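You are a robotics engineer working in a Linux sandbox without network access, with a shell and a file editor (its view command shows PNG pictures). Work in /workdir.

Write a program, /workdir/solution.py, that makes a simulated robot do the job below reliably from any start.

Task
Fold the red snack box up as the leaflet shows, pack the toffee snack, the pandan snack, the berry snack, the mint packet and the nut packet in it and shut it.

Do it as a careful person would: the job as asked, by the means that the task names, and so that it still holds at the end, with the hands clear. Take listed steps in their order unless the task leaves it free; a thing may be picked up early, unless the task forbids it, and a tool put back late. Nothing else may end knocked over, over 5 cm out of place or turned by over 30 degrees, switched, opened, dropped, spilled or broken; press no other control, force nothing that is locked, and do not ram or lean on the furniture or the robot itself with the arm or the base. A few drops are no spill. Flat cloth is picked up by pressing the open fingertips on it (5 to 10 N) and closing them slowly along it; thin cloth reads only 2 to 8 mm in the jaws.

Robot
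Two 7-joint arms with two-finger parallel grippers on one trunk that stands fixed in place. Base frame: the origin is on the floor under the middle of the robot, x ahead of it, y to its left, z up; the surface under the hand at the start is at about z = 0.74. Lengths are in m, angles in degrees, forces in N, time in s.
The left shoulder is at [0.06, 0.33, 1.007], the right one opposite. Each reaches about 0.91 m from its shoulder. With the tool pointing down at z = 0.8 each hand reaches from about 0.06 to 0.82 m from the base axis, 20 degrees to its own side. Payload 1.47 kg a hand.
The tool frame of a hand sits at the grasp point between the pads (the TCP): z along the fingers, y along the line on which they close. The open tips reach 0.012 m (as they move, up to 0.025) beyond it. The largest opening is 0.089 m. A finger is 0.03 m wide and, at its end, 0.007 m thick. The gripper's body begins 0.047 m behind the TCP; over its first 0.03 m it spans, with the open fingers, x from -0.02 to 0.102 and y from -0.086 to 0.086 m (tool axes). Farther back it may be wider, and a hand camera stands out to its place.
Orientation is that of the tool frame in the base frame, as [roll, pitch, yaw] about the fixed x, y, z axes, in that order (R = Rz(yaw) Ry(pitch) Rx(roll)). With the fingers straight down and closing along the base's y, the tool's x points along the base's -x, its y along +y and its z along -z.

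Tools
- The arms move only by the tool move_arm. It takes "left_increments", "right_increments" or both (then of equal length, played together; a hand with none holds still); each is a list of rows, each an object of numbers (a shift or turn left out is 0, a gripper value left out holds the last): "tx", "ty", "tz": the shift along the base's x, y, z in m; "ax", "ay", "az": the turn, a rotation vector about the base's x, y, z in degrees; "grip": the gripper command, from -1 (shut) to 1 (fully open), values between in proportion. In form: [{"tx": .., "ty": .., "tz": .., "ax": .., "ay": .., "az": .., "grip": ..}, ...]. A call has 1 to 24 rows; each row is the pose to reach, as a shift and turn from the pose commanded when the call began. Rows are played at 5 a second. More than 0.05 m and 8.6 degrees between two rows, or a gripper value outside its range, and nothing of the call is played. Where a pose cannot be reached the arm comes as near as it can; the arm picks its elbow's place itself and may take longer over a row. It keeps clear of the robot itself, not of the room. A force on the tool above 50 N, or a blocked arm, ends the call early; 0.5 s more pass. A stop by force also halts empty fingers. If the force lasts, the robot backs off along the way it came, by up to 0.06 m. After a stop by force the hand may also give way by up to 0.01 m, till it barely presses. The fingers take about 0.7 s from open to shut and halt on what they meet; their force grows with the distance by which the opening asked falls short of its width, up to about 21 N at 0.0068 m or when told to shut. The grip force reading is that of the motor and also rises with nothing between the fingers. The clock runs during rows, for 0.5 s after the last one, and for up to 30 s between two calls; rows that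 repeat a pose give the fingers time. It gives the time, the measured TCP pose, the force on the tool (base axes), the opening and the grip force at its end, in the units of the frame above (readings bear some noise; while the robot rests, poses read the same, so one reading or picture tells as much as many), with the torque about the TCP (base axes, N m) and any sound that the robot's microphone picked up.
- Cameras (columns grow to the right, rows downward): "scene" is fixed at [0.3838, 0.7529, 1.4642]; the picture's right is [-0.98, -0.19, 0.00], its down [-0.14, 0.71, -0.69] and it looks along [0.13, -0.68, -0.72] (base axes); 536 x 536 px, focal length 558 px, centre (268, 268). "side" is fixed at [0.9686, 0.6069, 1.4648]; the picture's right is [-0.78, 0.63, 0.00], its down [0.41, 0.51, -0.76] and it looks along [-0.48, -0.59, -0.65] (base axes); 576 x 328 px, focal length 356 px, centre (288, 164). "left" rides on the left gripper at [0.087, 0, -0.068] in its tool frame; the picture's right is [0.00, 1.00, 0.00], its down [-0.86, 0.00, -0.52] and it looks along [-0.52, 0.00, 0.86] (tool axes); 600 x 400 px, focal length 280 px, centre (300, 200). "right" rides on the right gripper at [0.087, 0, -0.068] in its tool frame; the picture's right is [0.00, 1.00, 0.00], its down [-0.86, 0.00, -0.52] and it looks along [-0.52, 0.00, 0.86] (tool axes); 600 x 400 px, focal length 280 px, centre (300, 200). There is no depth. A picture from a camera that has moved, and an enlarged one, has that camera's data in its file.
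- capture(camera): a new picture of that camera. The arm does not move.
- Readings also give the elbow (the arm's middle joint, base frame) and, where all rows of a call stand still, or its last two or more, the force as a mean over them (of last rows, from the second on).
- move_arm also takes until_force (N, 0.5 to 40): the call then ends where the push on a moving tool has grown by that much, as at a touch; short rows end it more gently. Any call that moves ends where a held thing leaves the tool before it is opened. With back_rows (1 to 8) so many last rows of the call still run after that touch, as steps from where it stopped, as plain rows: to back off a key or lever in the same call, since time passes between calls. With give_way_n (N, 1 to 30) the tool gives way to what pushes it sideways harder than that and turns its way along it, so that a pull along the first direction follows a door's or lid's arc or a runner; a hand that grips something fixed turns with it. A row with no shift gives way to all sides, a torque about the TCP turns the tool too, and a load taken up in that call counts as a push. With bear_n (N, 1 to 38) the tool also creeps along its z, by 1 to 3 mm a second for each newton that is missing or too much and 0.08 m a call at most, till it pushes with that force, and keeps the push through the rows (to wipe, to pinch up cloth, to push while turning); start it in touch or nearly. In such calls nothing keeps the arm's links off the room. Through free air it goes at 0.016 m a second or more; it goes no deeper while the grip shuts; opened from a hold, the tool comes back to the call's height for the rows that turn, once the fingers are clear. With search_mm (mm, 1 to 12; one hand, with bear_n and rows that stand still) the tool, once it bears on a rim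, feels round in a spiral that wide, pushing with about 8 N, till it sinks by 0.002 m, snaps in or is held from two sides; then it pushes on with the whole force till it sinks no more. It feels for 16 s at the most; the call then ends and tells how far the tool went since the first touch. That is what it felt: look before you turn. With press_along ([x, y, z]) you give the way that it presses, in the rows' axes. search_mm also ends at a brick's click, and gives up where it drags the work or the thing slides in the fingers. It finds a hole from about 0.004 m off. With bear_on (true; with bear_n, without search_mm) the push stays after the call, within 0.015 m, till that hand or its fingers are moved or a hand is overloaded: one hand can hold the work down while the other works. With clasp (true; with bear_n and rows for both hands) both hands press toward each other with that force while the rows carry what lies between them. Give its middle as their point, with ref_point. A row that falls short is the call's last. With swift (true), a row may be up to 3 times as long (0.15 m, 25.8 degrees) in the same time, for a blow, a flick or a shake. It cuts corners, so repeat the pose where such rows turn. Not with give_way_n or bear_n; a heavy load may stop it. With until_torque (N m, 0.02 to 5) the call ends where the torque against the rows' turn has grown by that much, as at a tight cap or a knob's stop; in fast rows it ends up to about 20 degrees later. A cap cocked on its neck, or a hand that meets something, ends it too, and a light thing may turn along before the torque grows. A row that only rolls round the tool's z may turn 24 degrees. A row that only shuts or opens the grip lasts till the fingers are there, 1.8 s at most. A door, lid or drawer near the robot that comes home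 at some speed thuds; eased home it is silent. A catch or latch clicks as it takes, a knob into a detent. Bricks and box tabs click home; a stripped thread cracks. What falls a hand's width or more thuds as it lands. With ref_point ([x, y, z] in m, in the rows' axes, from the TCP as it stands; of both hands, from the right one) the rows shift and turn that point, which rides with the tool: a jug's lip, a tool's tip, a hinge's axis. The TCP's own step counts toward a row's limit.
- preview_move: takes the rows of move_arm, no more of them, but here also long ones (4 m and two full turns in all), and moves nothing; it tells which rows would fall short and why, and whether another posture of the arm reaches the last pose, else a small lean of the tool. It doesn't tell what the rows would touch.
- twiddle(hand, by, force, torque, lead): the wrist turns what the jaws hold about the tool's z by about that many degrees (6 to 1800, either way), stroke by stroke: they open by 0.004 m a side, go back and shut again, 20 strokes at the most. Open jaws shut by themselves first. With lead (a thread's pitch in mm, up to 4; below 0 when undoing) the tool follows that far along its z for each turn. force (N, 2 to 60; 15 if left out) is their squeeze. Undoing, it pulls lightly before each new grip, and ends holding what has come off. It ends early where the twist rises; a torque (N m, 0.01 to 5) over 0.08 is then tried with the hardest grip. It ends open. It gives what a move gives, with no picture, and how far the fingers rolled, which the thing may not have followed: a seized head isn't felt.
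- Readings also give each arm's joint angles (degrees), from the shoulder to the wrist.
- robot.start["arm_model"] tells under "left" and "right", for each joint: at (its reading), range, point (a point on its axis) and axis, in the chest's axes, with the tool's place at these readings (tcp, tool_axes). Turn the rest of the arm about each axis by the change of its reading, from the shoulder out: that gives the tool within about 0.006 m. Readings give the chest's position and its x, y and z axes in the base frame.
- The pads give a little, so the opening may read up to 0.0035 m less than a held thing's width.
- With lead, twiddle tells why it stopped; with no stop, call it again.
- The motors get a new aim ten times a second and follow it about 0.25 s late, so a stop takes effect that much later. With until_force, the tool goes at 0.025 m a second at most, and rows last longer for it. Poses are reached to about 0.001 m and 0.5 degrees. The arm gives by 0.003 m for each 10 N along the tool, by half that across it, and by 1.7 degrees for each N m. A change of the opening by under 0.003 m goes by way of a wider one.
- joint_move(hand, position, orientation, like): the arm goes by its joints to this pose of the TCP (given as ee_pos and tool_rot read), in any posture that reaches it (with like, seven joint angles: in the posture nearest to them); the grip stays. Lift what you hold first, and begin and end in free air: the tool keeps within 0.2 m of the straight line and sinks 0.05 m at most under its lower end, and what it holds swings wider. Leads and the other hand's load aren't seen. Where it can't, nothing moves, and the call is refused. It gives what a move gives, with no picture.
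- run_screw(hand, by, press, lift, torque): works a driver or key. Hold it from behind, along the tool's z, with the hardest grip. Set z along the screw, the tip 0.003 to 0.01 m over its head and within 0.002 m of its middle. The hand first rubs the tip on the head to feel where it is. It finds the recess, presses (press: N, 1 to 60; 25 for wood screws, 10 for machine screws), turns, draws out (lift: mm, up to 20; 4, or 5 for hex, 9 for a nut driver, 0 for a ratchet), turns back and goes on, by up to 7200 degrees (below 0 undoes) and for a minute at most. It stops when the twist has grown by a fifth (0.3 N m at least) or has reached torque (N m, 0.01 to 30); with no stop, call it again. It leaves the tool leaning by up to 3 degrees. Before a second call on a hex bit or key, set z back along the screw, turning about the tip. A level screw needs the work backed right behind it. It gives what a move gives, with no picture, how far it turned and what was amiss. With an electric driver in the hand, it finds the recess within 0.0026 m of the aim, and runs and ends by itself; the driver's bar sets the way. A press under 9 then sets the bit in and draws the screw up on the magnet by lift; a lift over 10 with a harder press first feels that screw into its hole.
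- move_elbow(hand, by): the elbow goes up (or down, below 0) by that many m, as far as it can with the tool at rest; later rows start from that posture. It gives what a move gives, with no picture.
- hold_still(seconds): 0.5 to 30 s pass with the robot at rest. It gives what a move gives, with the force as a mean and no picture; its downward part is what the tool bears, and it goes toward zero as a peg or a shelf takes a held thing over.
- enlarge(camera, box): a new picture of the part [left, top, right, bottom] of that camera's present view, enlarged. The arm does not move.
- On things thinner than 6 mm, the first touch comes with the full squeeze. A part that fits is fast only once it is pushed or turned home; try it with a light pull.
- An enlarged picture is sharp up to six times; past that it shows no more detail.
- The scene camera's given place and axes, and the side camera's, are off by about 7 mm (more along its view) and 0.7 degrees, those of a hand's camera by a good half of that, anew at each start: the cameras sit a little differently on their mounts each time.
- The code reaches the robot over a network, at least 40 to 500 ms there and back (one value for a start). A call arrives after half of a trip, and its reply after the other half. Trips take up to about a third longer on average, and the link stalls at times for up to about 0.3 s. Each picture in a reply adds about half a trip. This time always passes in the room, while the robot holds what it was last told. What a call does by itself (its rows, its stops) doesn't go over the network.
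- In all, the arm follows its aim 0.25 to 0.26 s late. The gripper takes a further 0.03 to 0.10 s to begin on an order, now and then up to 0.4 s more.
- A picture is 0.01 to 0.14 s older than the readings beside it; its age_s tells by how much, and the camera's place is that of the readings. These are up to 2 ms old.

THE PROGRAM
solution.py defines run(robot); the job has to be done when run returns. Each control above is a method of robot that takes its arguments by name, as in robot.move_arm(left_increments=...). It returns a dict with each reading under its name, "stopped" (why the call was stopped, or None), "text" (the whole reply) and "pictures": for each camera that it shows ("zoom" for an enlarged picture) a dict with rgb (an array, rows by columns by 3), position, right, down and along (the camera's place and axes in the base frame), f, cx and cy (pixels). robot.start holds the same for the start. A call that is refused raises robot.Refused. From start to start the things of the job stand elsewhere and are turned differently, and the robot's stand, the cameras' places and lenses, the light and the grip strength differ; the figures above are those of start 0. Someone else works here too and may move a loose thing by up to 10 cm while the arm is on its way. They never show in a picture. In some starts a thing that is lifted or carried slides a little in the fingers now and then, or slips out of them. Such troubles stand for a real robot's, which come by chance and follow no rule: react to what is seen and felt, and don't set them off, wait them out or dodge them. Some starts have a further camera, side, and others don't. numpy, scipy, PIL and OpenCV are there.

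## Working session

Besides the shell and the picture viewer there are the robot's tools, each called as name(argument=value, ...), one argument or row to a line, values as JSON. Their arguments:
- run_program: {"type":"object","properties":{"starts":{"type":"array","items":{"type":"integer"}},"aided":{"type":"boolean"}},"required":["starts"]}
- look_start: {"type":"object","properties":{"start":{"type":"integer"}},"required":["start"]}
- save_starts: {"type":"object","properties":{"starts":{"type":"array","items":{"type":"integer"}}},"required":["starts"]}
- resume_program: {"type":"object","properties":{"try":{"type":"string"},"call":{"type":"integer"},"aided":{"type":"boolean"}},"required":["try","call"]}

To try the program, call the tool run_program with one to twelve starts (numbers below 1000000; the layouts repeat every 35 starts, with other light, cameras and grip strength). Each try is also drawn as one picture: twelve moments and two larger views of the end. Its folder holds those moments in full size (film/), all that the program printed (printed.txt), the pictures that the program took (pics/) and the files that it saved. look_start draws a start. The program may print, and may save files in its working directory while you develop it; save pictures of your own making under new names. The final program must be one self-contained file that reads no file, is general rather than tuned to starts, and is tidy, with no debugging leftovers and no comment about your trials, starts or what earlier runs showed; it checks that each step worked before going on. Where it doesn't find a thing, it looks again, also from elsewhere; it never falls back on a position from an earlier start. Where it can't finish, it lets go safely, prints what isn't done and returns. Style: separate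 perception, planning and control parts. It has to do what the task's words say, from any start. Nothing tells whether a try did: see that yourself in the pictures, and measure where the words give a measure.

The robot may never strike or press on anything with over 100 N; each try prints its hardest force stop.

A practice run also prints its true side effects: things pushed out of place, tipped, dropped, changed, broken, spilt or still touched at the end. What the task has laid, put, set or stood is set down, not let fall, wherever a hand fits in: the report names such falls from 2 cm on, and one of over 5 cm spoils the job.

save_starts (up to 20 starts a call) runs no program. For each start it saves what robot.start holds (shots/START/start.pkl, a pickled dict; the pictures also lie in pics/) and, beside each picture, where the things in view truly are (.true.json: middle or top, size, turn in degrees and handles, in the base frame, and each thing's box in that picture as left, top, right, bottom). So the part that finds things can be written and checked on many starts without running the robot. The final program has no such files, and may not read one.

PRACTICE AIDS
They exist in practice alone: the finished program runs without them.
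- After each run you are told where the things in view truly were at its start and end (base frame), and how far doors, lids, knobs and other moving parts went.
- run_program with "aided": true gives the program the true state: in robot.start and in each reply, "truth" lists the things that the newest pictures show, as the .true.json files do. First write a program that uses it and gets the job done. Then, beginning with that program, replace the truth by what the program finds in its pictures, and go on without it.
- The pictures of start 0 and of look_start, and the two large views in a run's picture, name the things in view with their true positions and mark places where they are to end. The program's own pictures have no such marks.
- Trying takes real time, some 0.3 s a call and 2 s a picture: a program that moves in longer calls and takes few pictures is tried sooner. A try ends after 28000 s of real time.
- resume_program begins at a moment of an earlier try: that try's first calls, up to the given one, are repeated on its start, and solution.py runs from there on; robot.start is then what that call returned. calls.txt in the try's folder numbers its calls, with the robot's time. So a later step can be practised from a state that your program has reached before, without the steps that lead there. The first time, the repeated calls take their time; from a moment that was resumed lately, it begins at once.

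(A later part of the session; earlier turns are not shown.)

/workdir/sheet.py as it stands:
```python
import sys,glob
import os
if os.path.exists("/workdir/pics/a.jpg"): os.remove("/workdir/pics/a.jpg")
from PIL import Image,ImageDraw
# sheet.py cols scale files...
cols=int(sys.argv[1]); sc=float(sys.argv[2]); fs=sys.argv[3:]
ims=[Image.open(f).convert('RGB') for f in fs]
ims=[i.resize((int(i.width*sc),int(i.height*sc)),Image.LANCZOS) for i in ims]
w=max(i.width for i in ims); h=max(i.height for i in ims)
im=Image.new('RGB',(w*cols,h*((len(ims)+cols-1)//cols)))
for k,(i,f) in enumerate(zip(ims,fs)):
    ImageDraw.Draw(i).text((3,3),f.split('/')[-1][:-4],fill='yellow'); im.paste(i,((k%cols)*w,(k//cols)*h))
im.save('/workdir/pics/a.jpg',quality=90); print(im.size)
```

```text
truly, at the end (base frame, m): red snack box middle [0.536, -0.008, 0.741], turned 1.0 degrees; toffee snack middle [0.571, 0.003, 0.752], turned -90.0 degrees; red snack box inside top [0.536, -0.006, 0.743], turned 1.0 degrees; pandan snack middle [0.504, 0.001, 0.752], turned 91.0 degrees; berry snack middle [0.574, 0.001, 0.77], turned 92.0 degrees; mint packet middle [0.504, -0.023, 0.77], turned 90.0 degrees; nut packet middle [0.503, 0.023, 0.771], turned -90.0 degrees; red snack box wall top middle [0.537, -0.086, 0.795], turned to 77.2 degrees (shut 90.0, open 0.0); red snack box lid middle [0.536, -0.001, 0.795], turned to 92.0 degrees (shut 90.0, open 0.0); red snack box lid flap middle [0.537, -0.078, 0.773], turned to 87.7 degrees (shut 90.0, open 0.0); red snack box left front ear middle [0.474, -0.087, 0.768], turned to 89.6 degrees (shut 90.0, open 0.0); red snack box inner wall middle [0.537, -0.083, 0.77], turned to 101.9 degrees (shut 90.0, open 0.0); red snack box front wall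 middle [0.537, -0.09, 0.768], turned to 89.6 degrees (shut 90.0, open 0.0); red snack box left lid wing middle [0.45, -0.005, 0.775], turned to 92.5 degrees (shut 90.0, open 0.0); red snack box left side middle [0.444, -0.009, 0.768], turned to 89.5 degrees (shut 90.0, open 0.0); red snack box right front ear middle [0.599, -0.086, 0.768], turned to 89.6 degrees (shut 90.0, open 0.0)
truly, parts that move: red snack box lid turns from 90 (shut) to 0 (open) degrees: -0 at the start, -0.2 to 92.1 on the way, 92 at the end; red snack box left lid wing turns from 90 (shut) to 0 (open) degrees: 0 at the start, 0 to 159.6 on the way, 92.5 at the end; red snack box back wall turns from 90 (shut) to 0 (open) degrees: -0 at the start, -0.1 to 90.5 on the way, 87.6 at the end; red snack box left back ear turns from 90 (shut) to 0 (open) degrees: 0 at the start, -27.9 to 144.9 on the way, 89.5 at the end; red snack box lid flap turns from 90 (shut) to 0 (open) degrees: 0 at the start, 0 to 129.5 on the way, 87.7 at the end; red snack box right lid wing turns from 90 (shut) to 0 (open) degrees: 0 at the start, 0 to 164.3 on the way, 95.4 at the end; red snack box right back ear turns from 90 (shut) to 0 (open) degrees: 0 at the start, -27.9 to 147.1 on the way, 89.5 at the end; red snack box left side turns from 90 (shut) to 0 (open) degrees: 0 at the start, 0 to 147 on the way, 89.5 at the end
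Done: find the things.
Done: bring the blank to the table's edge.
Done: fold the near side up.
Done: fold the far side up.
Done: fold the front ears in.
Done: fold the back ears in.
Done: fold and lock the front wall.
Done: fold the back wall up.
Done: fold the lid's near wing in.
Done: fold the lid's far wing in.
Done: fold the lid's flap in.
Done: stand the tray on its base.
Done: pack the toffee snack.
Done: pack the pandan snack.
Done: pack the berry snack.
Done: pack the mint packet.
Done: pack the nut packet.
Done: shut the lid.
Done: leave the box wholly on the table.

start 408: the program ran to its end; ended at 759 s after 419 calls; force stops 0; side effects: none; picture: runs/075_start408/film.png
truly, at the start (base frame, m): red snack box middle [0.618, 0.033, 0.741], turned -24.0 degrees; toffee snack middle [0.639, -0.408, 0.749], turned 62.0 degrees; red snack box inside top [0.619, 0.035, 0.743], turned -24.0 degrees; pandan snack middle [0.544, -0.245, 0.749], turned -13.0 degrees; berry snack middle [0.744, -0.261, 0.749], turned -95.0 degrees; mint packet middle [0.707, 0.529, 0.749], turned -68.0 degrees; nut packet middle [0.618, 0.456, 0.75], turned -64.0 degrees; red snack box left side middle [0.51, 0.082, 0.741], turned to 0.0 degrees (shut 90.0, open 0.0); red snack box left back ear middle [0.555, 0.18, 0.741], turned to 0.0 degrees (shut 90.0, open 0.0); red snack box inner wall middle [0.55, -0.12, 0.741], turned to -0.0 degrees (shut 90.0, open 0.0); red snack box wall top middle [0.562, -0.093, 0.741], turned to -0.0 degrees (shut 90.0, open 0.0); red snack box left front ear middle [0.467, -0.017, 0.741], turned to -0.0 degrees (shut 90.0, open 0.0); red snack box front wall middle [0.574, -0.066, 0.741], turned to -0.0 degrees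 (shut 90.0, open 0.0); red snack box left lid wing middle [0.608, 0.273, 0.741], turned to 0.0 degrees (shut 90.0, open 0.0); red snack box back wall middle [0.663, 0.132, 0.741], turned to -0.0 degrees (shut 90.0, open 0.0); red snack box right front ear middle [0.682, -0.113, 0.741], turned to -0.0 degrees (shut 90.0, open 0.0)
truly, at the end (base frame, m): red snack box middle [0.585, -0.072, 0.741], turned -2.0 degrees; toffee snack middle [0.619, -0.064, 0.752], turned 87.0 degrees; red snack box inside top [0.585, -0.071, 0.743], turned -2.0 degrees; pandan snack middle [0.551, -0.063, 0.752], turned 88.0 degrees; berry snack middle [0.62, -0.064, 0.77], turned -92.0 degrees; mint packet middle [0.55, -0.085, 0.77], turned -92.0 degrees; nut packet middle [0.552, -0.04, 0.771], turned -92.0 degrees; red snack box wall top middle [0.582, -0.151, 0.795], turned to 81.3 degrees (shut 90.0, open 0.0); red snack box left front ear middle [0.52, -0.149, 0.768], turned to 89.6 degrees (shut 90.0, open 0.0); red snack box lid middle [0.585, -0.065, 0.795], turned to 92.0 degrees (shut 90.0, open 0.0); red snack box lid flap middle [0.582, -0.143, 0.773], turned to 87.7 degrees (shut 90.0, open 0.0); red snack box inner wall middle [0.582, -0.147, 0.769], turned to 97.9 degrees (shut 90.0, open 0.0); red snack box front wall middle [0.582, -0.154, 0.768], turned to 89.5 degrees (shut 90.0, open 0.0); red snack box left lid wing middle [0.499, -0.066, 0.775], turned to 93.1 degrees (shut 90.0, open 0.0); red snack box left side middle [0.493, -0.069, 0.768], turned to 89.5 degrees (shut 90.0, open 0.0); red snack box right front ear middle [0.644, -0.153, 0.768], turned to 89.6 degrees (shut 90.0, open 0.0)
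truly, parts that move: red snack box left side turns from 90 (shut) to 0 (open) degrees: 0 at the start, 0 to 146.8 on the way, 89.5 at the end; red snack box left back ear turns from 90 (shut) to 0 (open) degrees: 0 at the start, -27.9 to 147.3 on the way, 89.5 at the end; red snack box inner wall turns from 90 (shut) to 0 (open) degrees: -0 at the start, -0 to 122.9 on the way, 97.9 at the end; red snack box wall top turns from 90 (shut) to 0 (open) degrees: -0 at the start, -0 to 82.4 on the way, 81.3 at the end; red snack box left front ear turns from 90 (shut) to 0 (open) degrees: -0 at the start, -27.9 to 140.8 on the way, 89.6 at the end; red snack box front wall turns from 90 (shut) to 0 (open) degrees: -0 at the start, -0 to 93.1 on the way, 89.5 at the end; red snack box left lid wing turns from 90 (shut) to 0 (open) degrees: 0 at the start, 0 to 160.3 on the way, 93.1 at the end; red snack box back wall turns from 90 (shut) to 0 (open) degrees: -0 at the start, -0.1 to 90.5 on the way, 87.6 at the end
Done: find the things.
Done: bring the blank to the table's edge.
Done: fold the near side up.
Done: fold the far side up.
Done: fold the front ears in.
Done: fold the back ears in.
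Done: fold and lock the front wall.
Done: fold the back wall up.
Done: fold the lid's near wing in.
Done: fold the lid's far wing in.
Done: fold the lid's flap in.
Done: stand the tray on its base.
Done: pack the toffee snack.
Done: pack the pandan snack.
Done: pack the berry snack.
Done: pack the mint packet.
Done: pack the nut packet.
Done: shut the lid.
Done: leave the box wholly on the table.

start 409: the program ran to its end; ended at 800 s after 420 calls; force stops 1, the hardest at 50 N; side effects: none; picture: runs/075_start409/film.png
truly, at the start (base frame, m): red snack box middle [0.566, -0.125, 0.741], turned 5.0 degrees; toffee snack middle [0.737, -0.333, 0.749], turned -175.0 degrees; red snack box inside top [0.565, -0.123, 0.743], turned 5.0 degrees; pandan snack middle [0.581, -0.398, 0.749], turned -171.0 degrees; berry snack middle [0.569, -0.512, 0.749], turned -113.0 degrees; mint packet middle [0.53, 0.376, 0.749], turned 59.0 degrees; nut packet middle [0.616, 0.335, 0.75], turned -140.0 degrees; red snack box left lid wing middle [0.441, 0.08, 0.741], turned to 0.0 degrees (shut 90.0, open 0.0); red snack box lid middle [0.548, 0.086, 0.741], turned to 0.0 degrees (shut 90.0, open 0.0); red snack box lid flap middle [0.54, 0.184, 0.741], turned to 0.0 degrees (shut 90.0, open 0.0); red snack box left front ear middle [0.457, -0.242, 0.741], turned to -0.0 degrees (shut 90.0, open 0.0); red snack box left back ear middle [0.439, -0.028, 0.741], turned to 0.0 degrees (shut 90.0, open 0.0); red snack box back wall middle [0.557, -0.017, 0.741], turned to -0.0 degrees (shut 90.0, open 0.0); red snack box inner wall middle [0.58, -0.292, 0.741], turned to -0.0 degrees (shut 90.0, open 0.0); red snack box wall top middle [0.577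, -0.263, 0.741], turned to -0.0 degrees (shut 90.0, open 0.0); red snack box front wall middle [0.575, -0.233, 0.741], turned to -0.0 degrees (shut 90.0, open 0.0)
truly, at the end (base frame, m): red snack box middle [0.535, -0.135, 0.741], turned 1.0 degrees; toffee snack middle [0.569, -0.125, 0.752], turned -90.0 degrees; red snack box inside top [0.535, -0.134, 0.743], turned 1.0 degrees; pandan snack middle [0.504, -0.126, 0.752], turned -89.0 degrees; berry snack middle [0.569, -0.125, 0.77], turned -89.0 degrees; mint packet middle [0.501, -0.149, 0.77], turned -89.0 degrees; nut packet middle [0.502, -0.1, 0.771], turned 91.0 degrees; red snack box wall top middle [0.536, -0.214, 0.795], turned to 77.2 degrees (shut 90.0, open 0.0); red snack box lid middle [0.535, -0.128, 0.795], turned to 92.1 degrees (shut 90.0, open 0.0); red snack box left front ear middle [0.473, -0.215, 0.768], turned to 89.6 degrees (shut 90.0, open 0.0); red snack box lid flap middle [0.536, -0.206, 0.773], turned to 87.7 degrees (shut 90.0, open 0.0); red snack box inner wall middle [0.536, -0.21, 0.77], turned to 101.8 degrees (shut 90.0, open 0.0); red snack box front wall middle [0.536, -0.217, 0.768], turned to 89.6 degrees (shut 90.0, open 0.0); red snack box left lid wing middle [0.449, -0.133, 0.775], turned to 93.5 degrees (shut 90.0, open 0.0); red snack box left side middle [0.443, -0.137, 0.768], turned to 89.5 degrees (shut 90.0, open 0.0); red snack box right front ear middle [0.598, -0.213, 0.768], turned to 89.6 degrees (shut 90.0, open 0.0)
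truly, parts that move: red snack box left lid wing turns from 90 (shut) to 0 (open) degrees: 0 at the start, 0 to 160.6 on the way, 93.5 at the end; red snack box lid turns from 90 (shut) to 0 (open) degrees: 0 at the start, -0.2 to 92.1 on the way, 92.1 at the end; red snack box lid flap turns from 90 (shut) to 0 (open) degrees: 0 at the start, 0 to 127.8 on the way, 87.7 at the end; red snack box left front ear turns from 90 (shut) to 0 (open) degrees: -0 at the start, -27.9 to 140.9 on the way, 89.6 at the end; red snack box left back ear turns from 90 (shut) to 0 (open) degrees: 0 at the start, -27.9 to 143.3 on the way, 89.5 at the end; red snack box back wall turns from 90 (shut) to 0 (open) degrees: -0 at the start, -0.1 to 90.5 on the way, 87.6 at the end; red snack box inner wall turns from 90 (shut) to 0 (open) degrees: -0 at the start, -0.7 to 123.4 on the way, 101.8 at the end; red snack box wall top turns from 90 (shut) to 0 (open) degrees: -0 at the start, -0 to 82.4 on the way, 77.2 at the end
Done: find the things.
Done: bring the blank to the table's edge.
Done: fold the near side up.
Done: fold the far side up.
Done: fold the front ears in.
Done: fold the back ears in.
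Done: fold and lock the front wall.
Done: fold the back wall up.
Done: fold the lid's near wing in.
Done: fold the lid's far wing in.
Done: fold the lid's flap in.
Done: stand the tray on its base.
Setback: a move was stopped: stopped in row 12 (right hand): the held thing left the tool; the commanded pose is now the measured one.
Done: pack the toffee snack.
Done: pack the pandan snack.
Done: pack the berry snack.
Done: pack the mint packet.
Done: pack the nut packet.
Done: shut the lid.
Done: leave the box wholly on the table.

start 410: the program ran to its end; ended at 738 s after 421 calls; force stops 1, the hardest at 50 N; side effects: none; picture: runs/075_start410/film.png
truly, at the start (base frame, m): red snack box middle [0.491, -0.093, 0.741], turned -15.0 degrees; toffee snack middle [0.394, -0.383, 0.749], turned 116.0 degrees; red snack box inside top [0.492, -0.091, 0.743], turned -15.0 degrees; pandan snack middle [0.502, -0.424, 0.749], turned -111.0 degrees; berry snack middle [0.611, -0.455, 0.749], turned 87.0 degrees; mint packet middle [0.664, 0.325, 0.749], turned 98.0 degrees; nut packet middle [0.39, 0.275, 0.75], turned 176.0 degrees; red snack box left lid wing middle [0.444, 0.143, 0.741], turned to 0.0 degrees (shut 90.0, open 0.0); red snack box left back ear middle [0.405, 0.042, 0.741], turned to 0.0 degrees (shut 90.0, open 0.0); red snack box lid middle [0.546, 0.111, 0.741], turned to 0.0 degrees (shut 90.0, open 0.0); red snack box back wall middle [0.519, 0.012, 0.741], turned to -0.0 degrees (shut 90.0, open 0.0); red snack box lid flap middle [0.572, 0.206, 0.741], turned to 0.0 degrees (shut 90.0, open 0.0); red snack box left side middle [0.377, -0.062, 0.741], turned to 0.0 degrees (shut 90.0, open 0.0); red snack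 box right lid wing middle [0.651, 0.086, 0.741], turned to 0.0 degrees (shut 90.0, open 0.0); red snack box inner wall middle [0.447, -0.254, 0.741], turned to -0.0 degrees (shut 90.0, open 0.0); red snack box wall top middle [0.455, -0.226, 0.741], turned to -0.0 degrees (shut 90.0, open 0.0)
truly, at the end (base frame, m): red snack box middle [0.423, -0.09, 0.741], turned -2.0 degrees; toffee snack middle [0.46, -0.082, 0.752], turned -92.0 degrees; red snack box inside top [0.423, -0.088, 0.743], turned -2.0 degrees; pandan snack middle [0.392, -0.08, 0.752], turned -93.0 degrees; berry snack middle [0.459, -0.08, 0.77], turned -92.0 degrees; mint packet middle [0.39, -0.105, 0.77], turned 87.0 degrees; nut packet middle [0.392, -0.057, 0.771], turned 89.0 degrees; red snack box wall top middle [0.42, -0.168, 0.795], turned to 80.2 degrees (shut 90.0, open 0.0); red snack box lid middle [0.423, -0.083, 0.795], turned to 92.1 degrees (shut 90.0, open 0.0); red snack box lid flap middle [0.421, -0.16, 0.773], turned to 87.6 degrees (shut 90.0, open 0.0); red snack box inner wall middle [0.421, -0.165, 0.77], turned to 98.9 degrees (shut 90.0, open 0.0); red snack box front wall middle [0.42, -0.172, 0.768], turned to 89.6 degrees (shut 90.0, open 0.0); red snack box left front ear middle [0.358, -0.166, 0.768], turned to 89.6 degrees (shut 90.0, open 0.0); red snack box right front ear middle [0.483, -0.171, 0.768], turned to 89.6 degrees (shut 90.0, open 0.0); red snack box left lid wing middle [0.338, -0.083, 0.774], turned to 93.3 degrees (shut 90.0, open 0.0); red snack box right lid wing middle [0.508, -0.089, 0.774], turned to 95.5 degrees (shut 90.0, open 0.0)
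truly, parts that move: red snack box left lid wing turns from 90 (shut) to 0 (open) degrees: 0 at the start, 0 to 160.5 on the way, 93.3 at the end; red snack box left back ear turns from 90 (shut) to 0 (open) degrees: 0 at the start, -31.7 to 145.1 on the way, 84.3 at the end; red snack box lid turns from 90 (shut) to 0 (open) degrees: 0 at the start, -0.2 to 92.1 on the way, 92.1 at the end; red snack box back wall turns from 90 (shut) to 0 (open) degrees: -0 at the start, -0.1 to 90.5 on the way, 87.6 at the end; red snack box lid flap turns from 90 (shut) to 0 (open) degrees: 0 at the start, 0 to 127.1 on the way, 87.6 at the end; red snack box left side turns from 90 (shut) to 0 (open) degrees: 0 at the start, 0 to 147.8 on the way, 88.8 at the end; red snack box right lid wing turns from 90 (shut) to 0 (open) degrees: 0 at the start, 0 to 164.4 on the way, 95.5 at the end; red snack box inner wall turns from 90 (shut) to 0 (open) degrees: -0 at the start, -0 to 124.3 on the way, 98.9 at the end
Done: find the things.
Done: bring the blank to the table's edge.
Done: fold the near side up.
Done: fold the far side up.
Done: fold the front ears in.
Done: fold the back ears in.
Done: fold and lock the front wall.
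Done: fold the back wall up.
Done: fold the lid's near wing in.
Done: fold the lid's far wing in.
Done: fold the lid's flap in.
Done: stand the tray on its base.
Done: pack the toffee snack.
Done: pack the pandan snack.
Done: pack the berry snack.
Done: pack the mint packet.
Done: pack the nut packet.
Done: shut the lid.
Done: leave the box wholly on the table.

start 411: the program ran to its end; ended at 855 s after 468 calls; force stops 0; side effects: none; picture: runs/075_start411/film.png
truly, at the start (base frame, m): red snack box middle [0.597, 0.016, 0.741], turned -12.0 degrees; toffee snack middle [0.563, -0.229, 0.749], turned 2.0 degrees; red snack box inside top [0.598, 0.017, 0.743], turned -12.0 degrees; pandan snack middle [0.651, -0.366, 0.749], turned 167.0 degrees; berry snack middle [0.759, -0.213, 0.749], turned -176.0 degrees; mint packet middle [0.464, 0.297, 0.749], turned 50.0 degrees; nut packet middle [0.605, 0.537, 0.75], turned -44.0 degrees; red snack box left lid wing middle [0.538, 0.248, 0.741], turned to 0.0 degrees (shut 90.0, open 0.0); red snack box inner wall middle [0.562, -0.148, 0.741], turned to -0.0 degrees (shut 90.0, open 0.0); red snack box wall top middle [0.568, -0.12, 0.741], turned to -0.0 degrees (shut 90.0, open 0.0); red snack box lid flap middle [0.663, 0.318, 0.741], turned to 0.0 degrees (shut 90.0, open 0.0); red snack box lid middle [0.642, 0.222, 0.741], turned to 0.0 degrees (shut 90.0, open 0.0); red snack box front wall middle [0.575, -0.09, 0.741], turned to -0.0 degrees (shut 90.0, open 0.0); red snack box left back ear middle [0.505, 0.146, 0.741], turned to 0.0 degrees (shut 90.0, open 0.0); red snack box right front ear middle [0.69, -0.115, 0.741], turned to -0.0 degrees (shut 90.0, open 0.0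); red snack box left front ear middle [0.459, -0.065, 0.741], turned to -0.0 degrees (shut 90.0, open 0.0)
truly, at the end (base frame, m): red snack box middle [0.54, -0.021, 0.741], turned -4.0 degrees; toffee snack middle [0.575, -0.012, 0.752], turned 86.0 degrees; pandan snack middle [0.507, -0.012, 0.752], turned -94.0 degrees; berry snack middle [0.575, -0.012, 0.77], turned -93.0 degrees; mint packet middle [0.506, -0.033, 0.77], turned -93.0 degrees; nut packet middle [0.509, 0.016, 0.771], turned -94.0 degrees; red snack box wall top middle [0.535, -0.099, 0.795], turned to 81.5 degrees (shut 90.0, open 0.0); red snack box left front ear middle [0.473, -0.095, 0.768], turned to 89.6 degrees (shut 90.0, open 0.0); red snack box lid middle [0.541, -0.014, 0.794], turned to 92.9 degrees (shut 90.0, open 0.0); red snack box lid flap middle [0.535, -0.091, 0.771], turned to 86.8 degrees (shut 90.0, open 0.0); red snack box inner wall middle [0.535, -0.095, 0.769], turned to 97.6 degrees (shut 90.0, open 0.0); red snack box front wall middle [0.535, -0.102, 0.768], turned to 89.5 degrees (shut 90.0, open 0.0); red snack box left lid wing middle [0.455, -0.011, 0.773], turned to 92.9 degrees (shut 90.0, open 0.0); red snack box left side middle [0.449, -0.015, 0.768], turned to 89.6 degrees (shut 90.0, open 0.0); red snack box right front ear middle [0.597, -0.103, 0.768], turned to 89.6 degrees (shut 90.0, open 0.0); red snack box left back ear middle [0.483, 0.062, 0.768], turned to 89.5 degrees (shut 90.0, open 0.0)
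truly, parts that move: red snack box left lid wing turns from 90 (shut) to 0 (open) degrees: 0 at the start, 0 to 160 on the way, 92.9 at the end; red snack box inner wall turns from 90 (shut) to 0 (open) degrees: -0 at the start, -0 to 122.7 on the way, 97.6 at the end; red snack box wall top turns from 90 (shut) to 0 (open) degrees: -0 at the start, -0 to 82.4 on the way, 81.5 at the end; red snack box lid flap turns from 90 (shut) to 0 (open) degrees: 0 at the start, 0 to 130.9 on the way, 86.8 at the end; red snack box lid turns from 90 (shut) to 0 (open) degrees: 0 at the start, -0.3 to 93 on the way, 92.9 at the end; red snack box front wall turns from 90 (shut) to 0 (open) degrees: -0 at the start, -0 to 92.8 on the way, 89.5 at the end; red snack box left back ear turns from 90 (shut) to 0 (open) degrees: 0 at the start, -46.2 to 145.9 on the way, 89.5 at the end; red snack box right front ear turns from 90 (shut) to 0 (open) degrees: -0 at the start, -27.9 to 141.8 on the way, 89.6 at the end
Done: find the things.
Done: bring the blank to the table's edge.
Done: fold the near side up.
Done: fold the far side up.
Done: fold the front ears in.
Done: fold the back ears in.
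Done: fold and lock the front wall.
Done: fold the back wall up.
Done: fold the lid's near wing in.
Done: fold the lid's far wing in.
Done: fold the lid's flap in.
Done: stand the tray on its base.
Done: pack the toffee snack.
Done: pack the pandan snack.
Done: pack the berry snack.
Done: pack the mint packet.
Done: pack the nut packet.
Done: shut the lid.
Done: leave the box wholly on the table.

start 412: the program ran to its end; ended at 770 s after 452 calls; force stops 0; side effects: none; picture: runs/075_start412/film.png
truly, at the start (base frame, m): red snack box middle [0.593, -0.135, 0.741], turned 12.0 degrees; toffee snack middle [0.76, -0.387, 0.749], turned -62.0 degrees; red snack box inside top [0.593, -0.133, 0.743], turned 12.0 degrees; pandan snack middle [0.574, -0.548, 0.749], turned 3.0 degrees; berry snack middle [0.653, -0.404, 0.749], turned 116.0 degrees; mint packet middle [0.488, 0.264, 0.749], turned -53.0 degrees; nut packet middle [0.697, 0.255, 0.75], turned -116.0 degrees; red snack box left front ear middle [0.5, -0.265, 0.741], turned to -0.0 degrees (shut 90.0, open 0.0); red snack box left lid wing middle [0.443, 0.052, 0.741], turned to 0.0 degrees (shut 90.0, open 0.0); red snack box lid middle [0.549, 0.071, 0.741], turned to 0.0 degrees (shut 90.0, open 0.0); red snack box lid flap middle [0.528, 0.168, 0.741], turned to 0.0 degrees (shut 90.0, open 0.0); red snack box inner wall middle [0.628, -0.299, 0.741], turned to -0.0 degrees (shut 90.0, open 0.0); red snack box wall top middle [0.622, -0.27, 0.741], turned to -0.0 degrees (shut 90.0, open 0.0); red snack box back wall middle [0.571, -0.029, 0.741], turned to -0.0 degrees (shut 90.0, open 0.0); red snack box left back ear middle [0.455, -0.055, 0.741], turned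 to 0.0 degrees (shut 90.0, open 0.0); red snack box front wall middle [0.616, -0.241, 0.741], turned to -0.0 degrees (shut 90.0, open 0.0)
truly, at the end (base frame, m): red snack box middle [0.537, -0.161, 0.741], turned 1.0 degrees; toffee snack middle [0.573, -0.149, 0.752], turned 91.0 degrees; pandan snack middle [0.502, -0.155, 0.752], turned 91.0 degrees; berry snack middle [0.57, -0.153, 0.77], turned -89.0 degrees; mint packet middle [0.502, -0.176, 0.77], turned -89.0 degrees; nut packet middle [0.502, -0.127, 0.771], turned 91.0 degrees; red snack box wall top middle [0.538, -0.239, 0.795], turned to 80.2 degrees (shut 90.0, open 0.0); red snack box left front ear middle [0.476, -0.24, 0.768], turned to 89.6 degrees (shut 90.0, open 0.0); red snack box lid middle [0.537, -0.154, 0.794], turned to 92.6 degrees (shut 90.0, open 0.0); red snack box lid flap middle [0.538, -0.231, 0.772], turned to 87.1 degrees (shut 90.0, open 0.0); red snack box inner wall middle [0.538, -0.236, 0.77], turned to 98.9 degrees (shut 90.0, open 0.0); red snack box front wall middle [0.538, -0.243, 0.768], turned to 89.5 degrees (shut 90.0, open 0.0); red snack box left lid wing middle [0.451, -0.158, 0.774], turned to 93.0 degrees (shut 90.0, open 0.0); red snack box left side middle [0.445, -0.162, 0.768], turned to 89.6 degrees (shut 90.0, open 0.0); red snack box left back ear middle [0.473, -0.083, 0.768], turned to 89.5 degrees (shut 90.0, open 0.0); red snack box right lid wing middle [0.622, -0.156, 0.774], turned to 95.0 degrees (shut 90.0, open 0.0)
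truly, parts that move: red snack box left front ear turns from 90 (shut) to 0 (open) degrees: -0 at the start, -27.9 to 137.9 on the way, 89.6 at the end; red snack box left lid wing turns from 90 (shut) to 0 (open) degrees: 0 at the start, 0 to 160.2 on the way, 93 at the end; red snack box lid turns from 90 (shut) to 0 (open) degrees: 0 at the start, -0.1 to 92.6 on the way, 92.6 at the end; red snack box lid flap turns from 90 (shut) to 0 (open) degrees: 0 at the start, 0 to 128.7 on the way, 87.1 at the end; red snack box inner wall turns from 90 (shut) to 0 (open) degrees: -0 at the start, -0 to 122.6 on the way, 98.9 at the end; red snack box wall top turns from 90 (shut) to 0 (open) degrees: -0 at the start, -0 to 81.1 on the way, 80.2 at the end; red snack box back wall turns from 90 (shut) to 0 (open) degrees: -0 at the start, -0.2 to 90.5 on the way, 87.6 at the end; red snack box left back ear turns from 90 (shut) to 0 (open) degrees: 0 at the start, -27.9 to 145.3 on the way, 89.5 at the end
Done: find the things.
Done: bring the blank to the table's edge.
Done: fold the near side up.
Done: fold the far side up.
Done: fold the front ears in.
Done: fold the back ears in.
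Done: fold and lock the front wall.
Done: fold the back wall up.
Done: fold the lid's near wing in.
Done: fold the lid's far wing in.
Done: fold the lid's flap in.
Done: stand the tray on its base.
Done: pack the toffee snack.
Done: pack the pandan snack.
Done: pack the berry snack.
Done: pack the mint packet.
Done: pack the nut packet.
Done: shut the lid.
Done: leave the box wholly on the table.

start 413: the program ran to its end; ended at 728 s after 410 calls; force stops 0; side effects: none; picture: runs/075_start413/film.png
truly, at the start (base frame, m): red snack box middle [0.479, 0.086, 0.741], turned 31.0 degrees; toffee snack middle [0.384, -0.26, 0.749], turned -76.0 degrees; red snack box inside top [0.479, 0.087, 0.743], turned 31.0 degrees; pandan snack middle [0.53, -0.286, 0.749], turned -80.0 degrees; berry snack middle [0.625, -0.258, 0.749], turned 40.0 degrees; mint packet middle [0.461, 0.487, 0.749], turned -148.0 degrees; nut packet middle [0.636, 0.405, 0.75], turned -8.0 degrees; red snack box left front ear middle [0.433, -0.067, 0.741], turned to -0.0 degrees (shut 90.0, open 0.0); red snack box right lid wing middle [0.462, 0.325, 0.741], turned to 0.0 degrees (shut 90.0, open 0.0); red snack box right back ear middle [0.526, 0.239, 0.741], turned to 0.0 degrees (shut 90.0, open 0.0); red snack box lid middle [0.371, 0.268, 0.741], turned to -0.0 degrees (shut 90.0, open 0.0); red snack box back wall middle [0.424, 0.179, 0.741], turned to -0.0 degrees (shut 90.0, open 0.0); red snack box inner wall middle [0.565, -0.058, 0.741], turned to -0.0 degrees (shut 90.0, open 0.0); red snack box wall top middle [0.55, -0.033, 0.741], turned to -0.0 degrees (shut 90.0, open 0.0); red snack box front wall middle [0.535, -0.007, 0.741], turned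 to -0.0 degrees (shut 90.0, open 0.0); red snack box left side middle [0.378, 0.026, 0.741], turned to 0.0 degrees (shut 90.0, open 0.0)
truly, at the end (base frame, m): red snack box middle [0.433, -0.021, 0.741], turned 2.0 degrees; toffee snack middle [0.468, -0.009, 0.752], turned 92.0 degrees; red snack box inside top [0.433, -0.019, 0.743], turned 2.0 degrees; pandan snack middle [0.4, -0.012, 0.752], turned 91.0 degrees; berry snack middle [0.468, -0.011, 0.77], turned 91.0 degrees; red snack box wall top middle [0.435, -0.099, 0.795], turned to 81.3 degrees (shut 90.0, open 0.0); red snack box lid middle [0.433, -0.013, 0.795], turned to 92.2 degrees (shut 90.0, open 0.0); red snack box lid flap middle [0.435, -0.091, 0.773], turned to 87.5 degrees (shut 90.0, open 0.0); red snack box inner wall middle [0.435, -0.095, 0.769], turned to 97.8 degrees (shut 90.0, open 0.0); red snack box front wall middle [0.435, -0.102, 0.768], turned to 89.5 degrees (shut 90.0, open 0.0); red snack box right front ear middle [0.497, -0.097, 0.768], turned to 89.6 degrees (shut 90.0, open 0.0); red snack box left front ear middle [0.372, -0.101, 0.768], turned to 89.6 degrees (shut 90.0, open 0.0); red snack box right lid wing middle [0.518, -0.014, 0.774], turned to 95.3 degrees (shut 90.0, open 0.0); red snack box left lid wing middle [0.347, -0.019, 0.774], turned to 92.9 degrees (shut 90.0, open 0.0); red snack box right side middle [0.524, -0.018, 0.768], turned to 89.5 degrees (shut 90.0, open 0.0); red snack box left side middle [0.341, -0.023, 0.768], turned to 89.5 degrees (shut 90.0, open 0.0)
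truly, parts that move: red snack box left front ear turns from 90 (shut) to 0 (open) degrees: -0 at the start, -38.8 to 140.4 on the way, 89.6 at the end; red snack box right lid wing turns from 90 (shut) to 0 (open) degrees: 0 at the start, 0 to 164.2 on the way, 95.3 at the end; red snack box right back ear turns from 90 (shut) to 0 (open) degrees: 0 at the start, -27.9 to 146.4 on the way, 84.4 at the end; red snack box lid turns from 90 (shut) to 0 (open) degrees: -0 at the start, -0.3 to 92.2 on the way, 92.2 at the end; red snack box back wall turns from 90 (shut) to 0 (open) degrees: -0 at the start, -0.1 to 90.5 on the way, 87.6 at the end; red snack box inner wall turns from 90 (shut) to 0 (open) degrees: -0 at the start, -0 to 123.1 on the way, 97.8 at the end; red snack box wall top turns from 90 (shut) to 0 (open) degrees: -0 at the start, -0 to 82.1 on the way, 81.3 at the end; red snack box front wall turns from 90 (shut) to 0 (open) degrees: -0 at the start, -0 to 93.1 on the way, 89.5 at the end
Done: find the things.
Done: bring the blank to the table's edge.
Done: fold the near side up.
Done: fold the far side up.
Done: fold the front ears in.
Done: fold the back ears in.
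Done: fold and lock the front wall.
Done: fold the back wall up.
Done: fold the lid's near wing in.
Done: fold the lid's far wing in.
Done: fold the lid's flap in.
Done: stand the tray on its base.
Done: pack the toffee snack.
Done: pack the pandan snack.
Done: pack the berry snack.
Done: pack the mint packet.
Done: pack the nut packet.
Done: shut the lid.
Done: leave the box wholly on the table.

start 414: the program ran to its end; ended at 818 s after 437 calls; force stops 2, the hardest at 50 N; side effects: none; picture: runs/075_start414/film.png
truly, at the start (base frame, m): red snack box middle [0.545, 0.028, 0.741], turned -10.0 degrees; toffee snack middle [0.492, -0.267, 0.749], turned 53.0 degrees; red snack box inside top [0.545, 0.029, 0.743], turned -10.0 degrees; pandan snack middle [0.675, -0.36, 0.749], turned -68.0 degrees; berry snack middle [0.682, -0.211, 0.749], turned -113.0 degrees; mint packet middle [0.687, 0.416, 0.749], turned -86.0 degrees; nut packet middle [0.767, 0.483, 0.75], turned -85.0 degrees; red snack box left back ear middle [0.448, 0.155, 0.741], turned to 0.0 degrees (shut 90.0, open 0.0); red snack box left side middle [0.428, 0.049, 0.741], turned to -0.0 degrees (shut 90.0, open 0.0); red snack box left lid wing middle [0.478, 0.258, 0.741], turned to 0.0 degrees (shut 90.0, open 0.0); red snack box back wall middle [0.564, 0.134, 0.741], turned to -0.0 degrees (shut 90.0, open 0.0); red snack box lid middle [0.583, 0.235, 0.741], turned to 0.0 degrees (shut 90.0, open 0.0); red snack box inner wall middle [0.514, -0.137, 0.741], turned to -0.0 degrees (shut 90.0, open 0.0); red snack box wall top middle [0.519, -0.108, 0.741], turned to -0.0 degrees (shut 90.0, open 0.0); red snack box left front ear middle [0.409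, -0.057, 0.741], turned to -0.0 degrees (shut 90.0, open 0.0); red snack box front wall middle [0.525, -0.079, 0.741], turned to -0.0 degrees (shut 90.0, open 0.0)
truly, at the end (base frame, m): red snack box middle [0.537, -0.02, 0.741], turned 1.0 degrees; red snack box inside top [0.537, -0.018, 0.743], turned 1.0 degrees; pandan snack middle [0.503, -0.013, 0.752], turned 92.0 degrees; berry snack middle [0.567, -0.01, 0.77], turned -88.0 degrees; mint packet middle [0.504, -0.035, 0.77], turned 91.0 degrees; nut packet middle [0.504, 0.011, 0.771], turned 92.0 degrees; red snack box wall top middle [0.539, -0.098, 0.795], turned to 80.6 degrees (shut 90.0, open 0.0); red snack box lid middle [0.537, -0.013, 0.795], turned to 92.0 degrees (shut 90.0, open 0.0); red snack box lid flap middle [0.539, -0.09, 0.773], turned to 87.7 degrees (shut 90.0, open 0.0); red snack box left front ear middle [0.477, -0.1, 0.768], turned to 89.6 degrees (shut 90.0, open 0.0); red snack box inner wall middle [0.539, -0.095, 0.77], turned to 98.6 degrees (shut 90.0, open 0.0); red snack box front wall middle [0.539, -0.102, 0.768], turned to 89.5 degrees (shut 90.0, open 0.0); red snack box left side middle [0.445, -0.022, 0.768], turned to 89.5 degrees (shut 90.0, open 0.0); red snack box right front ear middle [0.601, -0.097, 0.768], turned to 89.6 degrees (shut 90.0, open 0.0); red snack box right lid wing middle [0.622, -0.014, 0.775], turned to 95.5 degrees (shut 90.0, open 0.0); red snack box left back ear middle [0.473, 0.057, 0.768], turned to 89.5 degrees (shut 90.0, open 0.0)
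truly, parts that move: red snack box left back ear turns from 90 (shut) to 0 (open) degrees: 0 at the start, -18.9 to 145.3 on the way, 89.5 at the end; red snack box left side turns from 90 (shut) to 0 (open) degrees: -0 at the start, -0 to 143.1 on the way, 89.5 at the end; red snack box left lid wing turns from 90 (shut) to 0 (open) degrees: 0 at the start, 0 to 160 on the way, 92.9 at the end; red snack box back wall turns from 90 (shut) to 0 (open) degrees: -0 at the start, -0.1 to 90.5 on the way, 87.6 at the end; red snack box lid turns from 90 (shut) to 0 (open) degrees: 0 at the start, -0.1 to 92 on the way, 92 at the end; red snack box inner wall turns from 90 (shut) to 0 (open) degrees: -0 at the start, -0.3 to 123.6 on the way, 98.6 at the end; red snack box wall top turns from 90 (shut) to 0 (open) degrees: -0 at the start, -0.6 to 82.6 on the way, 80.6 at the end; red snack box left front ear turns from 90 (shut) to 0 (open) degrees: -0 at the start, -18.9 to 138.4 on the way, 89.6 at the end
Done: find the things.
Done: bring the blank to the table's edge.
Done: fold the near side up.
Done: fold the far side up.
Done: fold the front ears in.
Done: fold the back ears in.
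Done: fold and lock the front wall.
Done: fold the back wall up.
Done: fold the lid's near wing in.
Done: fold the lid's far wing in.
Done: fold the lid's flap in.
Done: stand the tray on its base.
Done: pack the toffee snack.
Done: pack the pandan snack.
Done: pack the berry snack.
Done: pack the mint packet.
Done: pack the nut packet.
Done: shut the lid.
Done: leave the box wholly on the table.

start 415: the program ran to its end; ended at 885 s after 437 calls; force stops 1, the hardest at 50 N; side effects: none; picture: runs/075_start415/film.png
truly, at the start (base frame, m): red snack box middle [0.513, 0.028, 0.741], turned 33.0 degrees; toffee snack middle [0.483, -0.39, 0.749], turned -172.0 degrees; red snack box inside top [0.513, 0.03, 0.743], turned 33.0 degrees; pandan snack middle [0.423, -0.26, 0.749], turned 93.0 degrees; berry snack middle [0.618, -0.264, 0.749], turned -128.0 degrees; mint packet middle [0.568, 0.357, 0.749], turned -155.0 degrees; nut packet middle [0.629, 0.437, 0.75], turned -81.0 degrees; red snack box right back ear middle [0.555, 0.182, 0.741], turned to 0.0 degrees (shut 90.0, open 0.0); red snack box right lid wing middle [0.489, 0.267, 0.741], turned to 0.0 degrees (shut 90.0, open 0.0); red snack box back wall middle [0.455, 0.12, 0.741], turned to -0.0 degrees (shut 90.0, open 0.0); red snack box lid middle [0.4, 0.206, 0.741], turned to 0.0 degrees (shut 90.0, open 0.0); red snack box left front ear middle [0.472, -0.126, 0.741], turned to -0.0 degrees (shut 90.0, open 0.0); red snack box right side middle [0.613, 0.092, 0.741], turned to -0.0 degrees (shut 90.0, open 0.0); red snack box lid flap middle [0.347, 0.289, 0.741], turned to 0.0 degrees (shut 90.0, open 0.0); red snack box left side middle [0.414, -0.035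, 0.741], turned to 0.0 degrees (shut 90.0, open 0.0); red snack box left lid wing middle [0.307, 0.152, 0.741], turned to 0.0 degrees (shut 90.0, open 0.0)
truly, at the end (base frame, m): red snack box middle [0.477, -0.008, 0.741], turned 2.0 degrees; toffee snack middle [0.513, 0.003, 0.752], turned -88.0 degrees; red snack box inside top [0.477, -0.007, 0.743], turned 2.0 degrees; pandan snack middle [0.444, -0.003, 0.752], turned 92.0 degrees; berry snack middle [0.513, 0.002, 0.77], turned -88.0 degrees; mint packet middle [0.446, -0.023, 0.77], turned 93.0 degrees; nut packet middle [0.444, 0.025, 0.771], turned 92.0 degrees; red snack box wall top middle [0.479, -0.087, 0.795], turned to 78.6 degrees (shut 90.0, open 0.0); red snack box lid middle [0.476, -0.002, 0.791], turned to 94.3 degrees (shut 90.0, open 0.0); red snack box inner wall middle [0.479, -0.083, 0.77], turned to 100.5 degrees (shut 90.0, open 0.0); red snack box front wall middle [0.479, -0.09, 0.768], turned to 89.6 degrees (shut 90.0, open 0.0); red snack box lid flap middle [0.479, -0.079, 0.766], turned to 85.6 degrees (shut 90.0, open 0.0); red snack box right front ear middle [0.542, -0.085, 0.768], turned to 89.6 degrees (shut 90.0, open 0.0); red snack box left front ear middle [0.417, -0.089, 0.768], turned to 89.6 degrees (shut 90.0, open 0.0); red snack box right lid wing middle [0.561, -0.001, 0.771], turned to 95.7 degrees (shut 90.0, open 0.0); red snack box left lid wing middle [0.391, -0.007, 0.771], turned to 93.5 degrees (shut 90.0, open 0.0)
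truly, parts that move: red snack box right back ear turns from 90 (shut) to 0 (open) degrees: 0 at the start, -28.2 to 146.7 on the way, 84.3 at the end; red snack box right lid wing turns from 90 (shut) to 0 (open) degrees: 0 at the start, 0 to 164.1 on the way, 95.7 at the end; red snack box back wall turns from 90 (shut) to 0 (open) degrees: -0 at the start, -0.1 to 89.1 on the way, 88.2 at the end; red snack box lid turns from 90 (shut) to 0 (open) degrees: 0 at the start, -0.1 to 94.3 on the way, 94.3 at the end; red snack box left front ear turns from 90 (shut) to 0 (open) degrees: -0 at the start, -41.6 to 139.5 on the way, 89.6 at the end; red snack box right side turns from 90 (shut) to 0 (open) degrees: -0 at the start, -0 to 147.1 on the way, 89.6 at the end; red snack box lid flap turns from 90 (shut) to 0 (open) degrees: 0 at the start, 0 to 127.5 on the way, 85.6 at the end; red snack box left side turns from 90 (shut) to 0 (open) degrees: 0 at the start, 0 to 150.2 on the way, 88.7 at the end
Done: find the things.
Done: bring the blank to the table's edge.
Done: fold the near side up.
Done: fold the far side up.
Done: fold the front ears in.
Done: fold the back ears in.
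Done: fold and lock the front wall.
Done: fold the back wall up.
Done: fold the lid's near wing in.
Done: fold the lid's far wing in.
Done: fold the lid's flap in.
Done: stand the tray on its base.
Done: pack the toffee snack.
Done: pack the pandan snack.
Done: pack the berry snack.
Done: pack the mint packet.
Done: pack the nut packet.
Done: shut the lid.
Done: leave the box wholly on the table.

start 416: the program ran to its end; ended at 822 s after 414 calls; force stops 0; side effects: none; picture: runs/075_start416/film.png
truly, at the start (base frame, m): red snack box middle [0.534, -0.063, 0.741], turned -4.0 degrees; toffee snack middle [0.5, -0.444, 0.749], turned -60.0 degrees; red snack box inside top [0.534, -0.061, 0.743], turned -4.0 degrees; pandan snack middle [0.812, -0.373, 0.749], turned -138.0 degrees; berry snack middle [0.625, -0.377, 0.749], turned 91.0 degrees; mint packet middle [0.547, 0.343, 0.749], turned 47.0 degrees; nut packet middle [0.601, 0.494, 0.75], turned -25.0 degrees; red snack box left lid wing middle [0.443, 0.159, 0.741], turned to 0.0 degrees (shut 90.0, open 0.0); red snack box inner wall middle [0.522, -0.23, 0.741], turned to -0.0 degrees (shut 90.0, open 0.0); red snack box left back ear middle [0.424, 0.053, 0.741], turned to 0.0 degrees (shut 90.0, open 0.0); red snack box lid middle [0.55, 0.148, 0.741], turned to 0.0 degrees (shut 90.0, open 0.0); red snack box wall top middle [0.524, -0.2, 0.741], turned to -0.0 degrees (shut 90.0, open 0.0); red snack box lid flap middle [0.557, 0.246, 0.741], turned to 0.0 degrees (shut 90.0, open 0.0); red snack box front wall middle [0.526, -0.171, 0.741], turned to -0.0 degrees (shut 90.0, open 0.0); red snack box back wall middle [0.542, 0.045, 0.741], turned to -0.0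 degrees (shut 90.0, open 0.0); red snack box right front ear middle [0.644, -0.179, 0.741], turned to -0.0 degrees (shut 90.0, open 0.0)
truly, at the end (base frame, m): red snack box middle [0.54, -0.09, 0.741], turned -3.0 degrees; toffee snack middle [0.576, -0.085, 0.752], turned 87.0 degrees; red snack box inside top [0.54, -0.088, 0.743], turned -3.0 degrees; pandan snack middle [0.508, -0.079, 0.752], turned -93.0 degrees; berry snack middle [0.575, -0.082, 0.77], turned -93.0 degrees; mint packet middle [0.509, -0.1, 0.77], turned -93.0 degrees; nut packet middle [0.51, -0.057, 0.771], turned -93.0 degrees; red snack box wall top middle [0.536, -0.168, 0.795], turned to 79.6 degrees (shut 90.0, open 0.0); red snack box left front ear middle [0.473, -0.165, 0.768], turned to 89.6 degrees (shut 90.0, open 0.0); red snack box lid middle [0.54, -0.083, 0.794], turned to 93.0 degrees (shut 90.0, open 0.0); red snack box lid flap middle [0.536, -0.16, 0.771], turned to 86.8 degrees (shut 90.0, open 0.0); red snack box inner wall middle [0.536, -0.164, 0.77], turned to 99.5 degrees (shut 90.0, open 0.0); red snack box front wall middle [0.535, -0.171, 0.768], turned to 89.6 degrees (shut 90.0, open 0.0); red snack box left lid wing middle [0.454, -0.081, 0.773], turned to 93.3 degrees (shut 90.0, open 0.0); red snack box left side middle [0.448, -0.085, 0.768], turned to 89.6 degrees (shut 90.0, open 0.0); red snack box right front ear middle [0.598, -0.171, 0.768], turned to 89.6 degrees (shut 90.0, open 0.0)
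truly, parts that move: red snack box left lid wing turns from 90 (shut) to 0 (open) degrees: 0 at the start, 0 to 160.2 on the way, 93.3 at the end; red snack box inner wall turns from 90 (shut) to 0 (open) degrees: -0 at the start, -0 to 123.3 on the way, 99.5 at the end; red snack box left back ear turns from 90 (shut) to 0 (open) degrees: 0 at the start, -30.1 to 144.6 on the way, 89.5 at the end; red snack box lid turns from 90 (shut) to 0 (open) degrees: 0 at the start, -0.5 to 93.3 on the way, 93 at the end; red snack box wall top turns from 90 (shut) to 0 (open) degrees: -0 at the start, -0 to 82.3 on the way, 79.6 at the end; red snack box lid flap turns from 90 (shut) to 0 (open) degrees: 0 at the start, 0 to 130 on the way, 86.8 at the end; red snack box front wall turns from 90 (shut) to 0 (open) degrees: -0 at the start, -0 to 93.2 on the way, 89.6 at the end; red snack box back wall turns from 90 (shut) to 0 (open) degrees: -0 at the start, -0.1 to 89.6 on the way, 87.7 at the end
Done: find the things.
Done: bring the blank to the table's edge.
Done: fold the near side up.
Done: fold the far side up.
Done: fold the front ears in.
Done: fold the back ears in.
Done: fold and lock the front wall.
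Done: fold the back wall up.
Done: fold the lid's near wing in.
Done: fold the lid's far wing in.
Done: fold the lid's flap in.
Done: stand the tray on its base.
Done: pack the toffee snack.
Done: pack the pandan snack.
Done: pack the berry snack.
Done: pack the mint packet.
Done: pack the nut packet.
Done: shut the lid.
Done: leave the box wholly on the table.
```

```bash
cd /workdir; cmp solution.py runs/075_start416/solution.py && cmp solution.py old/solution_074.py && echo same; F=$(python - <<'E'
import glob,os
for d in sorted(glob.glob('/workdir/runs/075_*')):
    p=sorted(glob.glob(d+'/pics/*.png')); c=[os.path.basename(x).split('_')[1][:-4] for x in p]
    i=max(i for i in range(1,len(p)-1) if c[i]=='left' and c[i+1]=='scene')
    print(p[i])
E
); python sheet.py 4 0.5 $F; cp pics/a.jpg pics/packed.jpg; python sheet.py 6 0.5 runs/075_start*/film/11_*.png
```

```text
same
(1200, 600)
(1920, 400)
```

View /workdir/pics/packed.jpg

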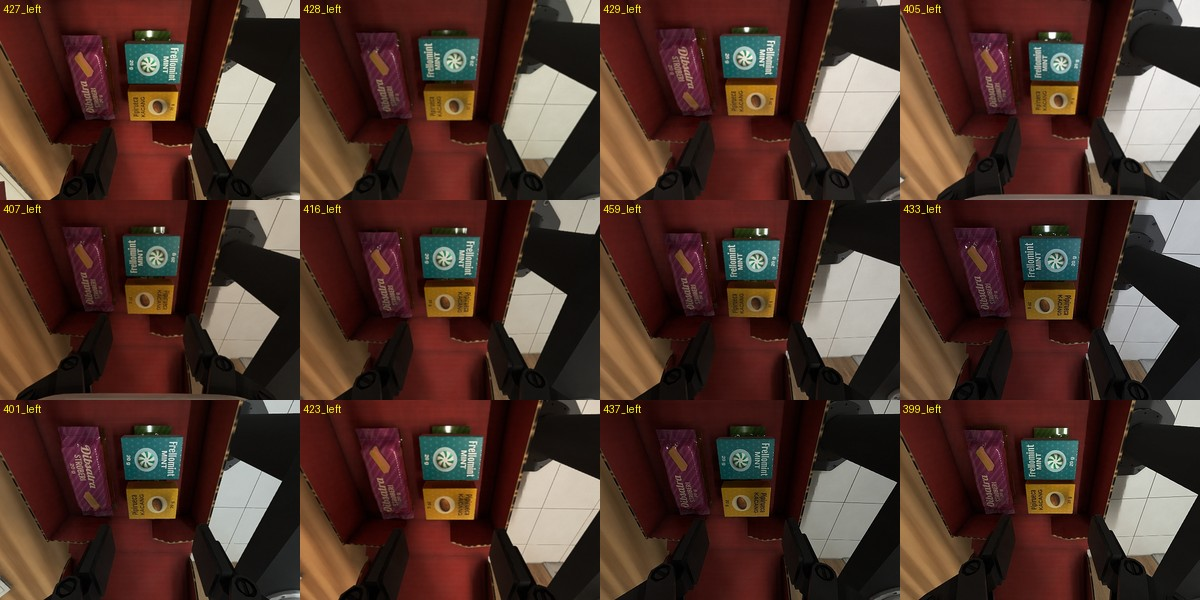

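View /workdir/pics/a.jpg

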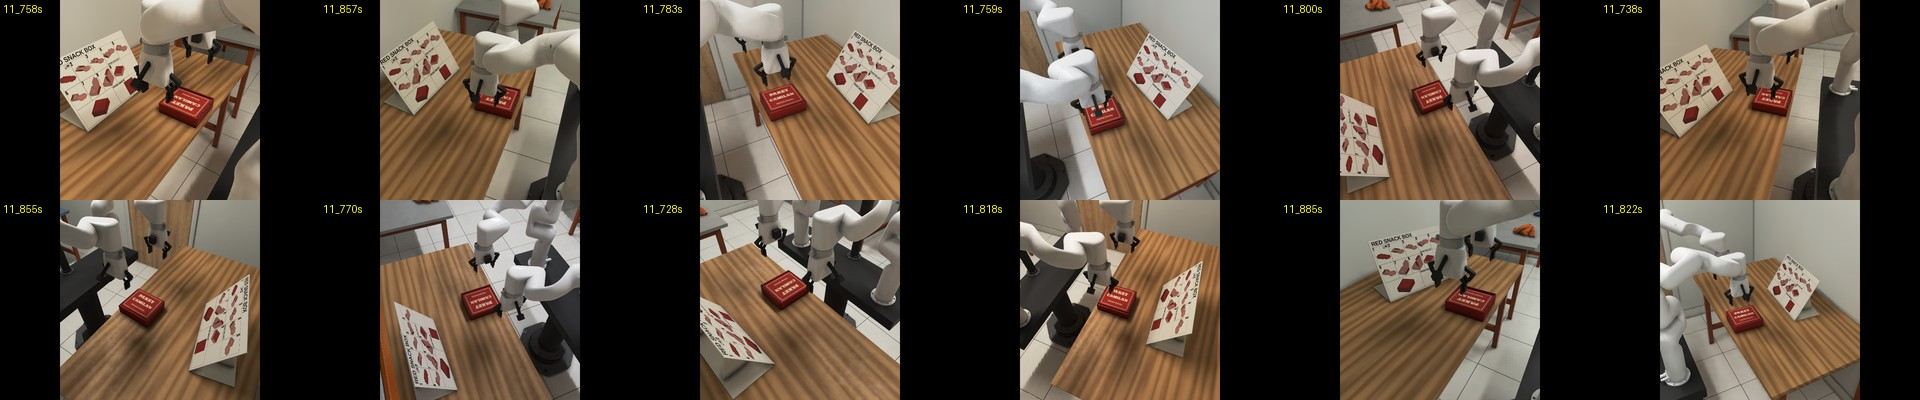

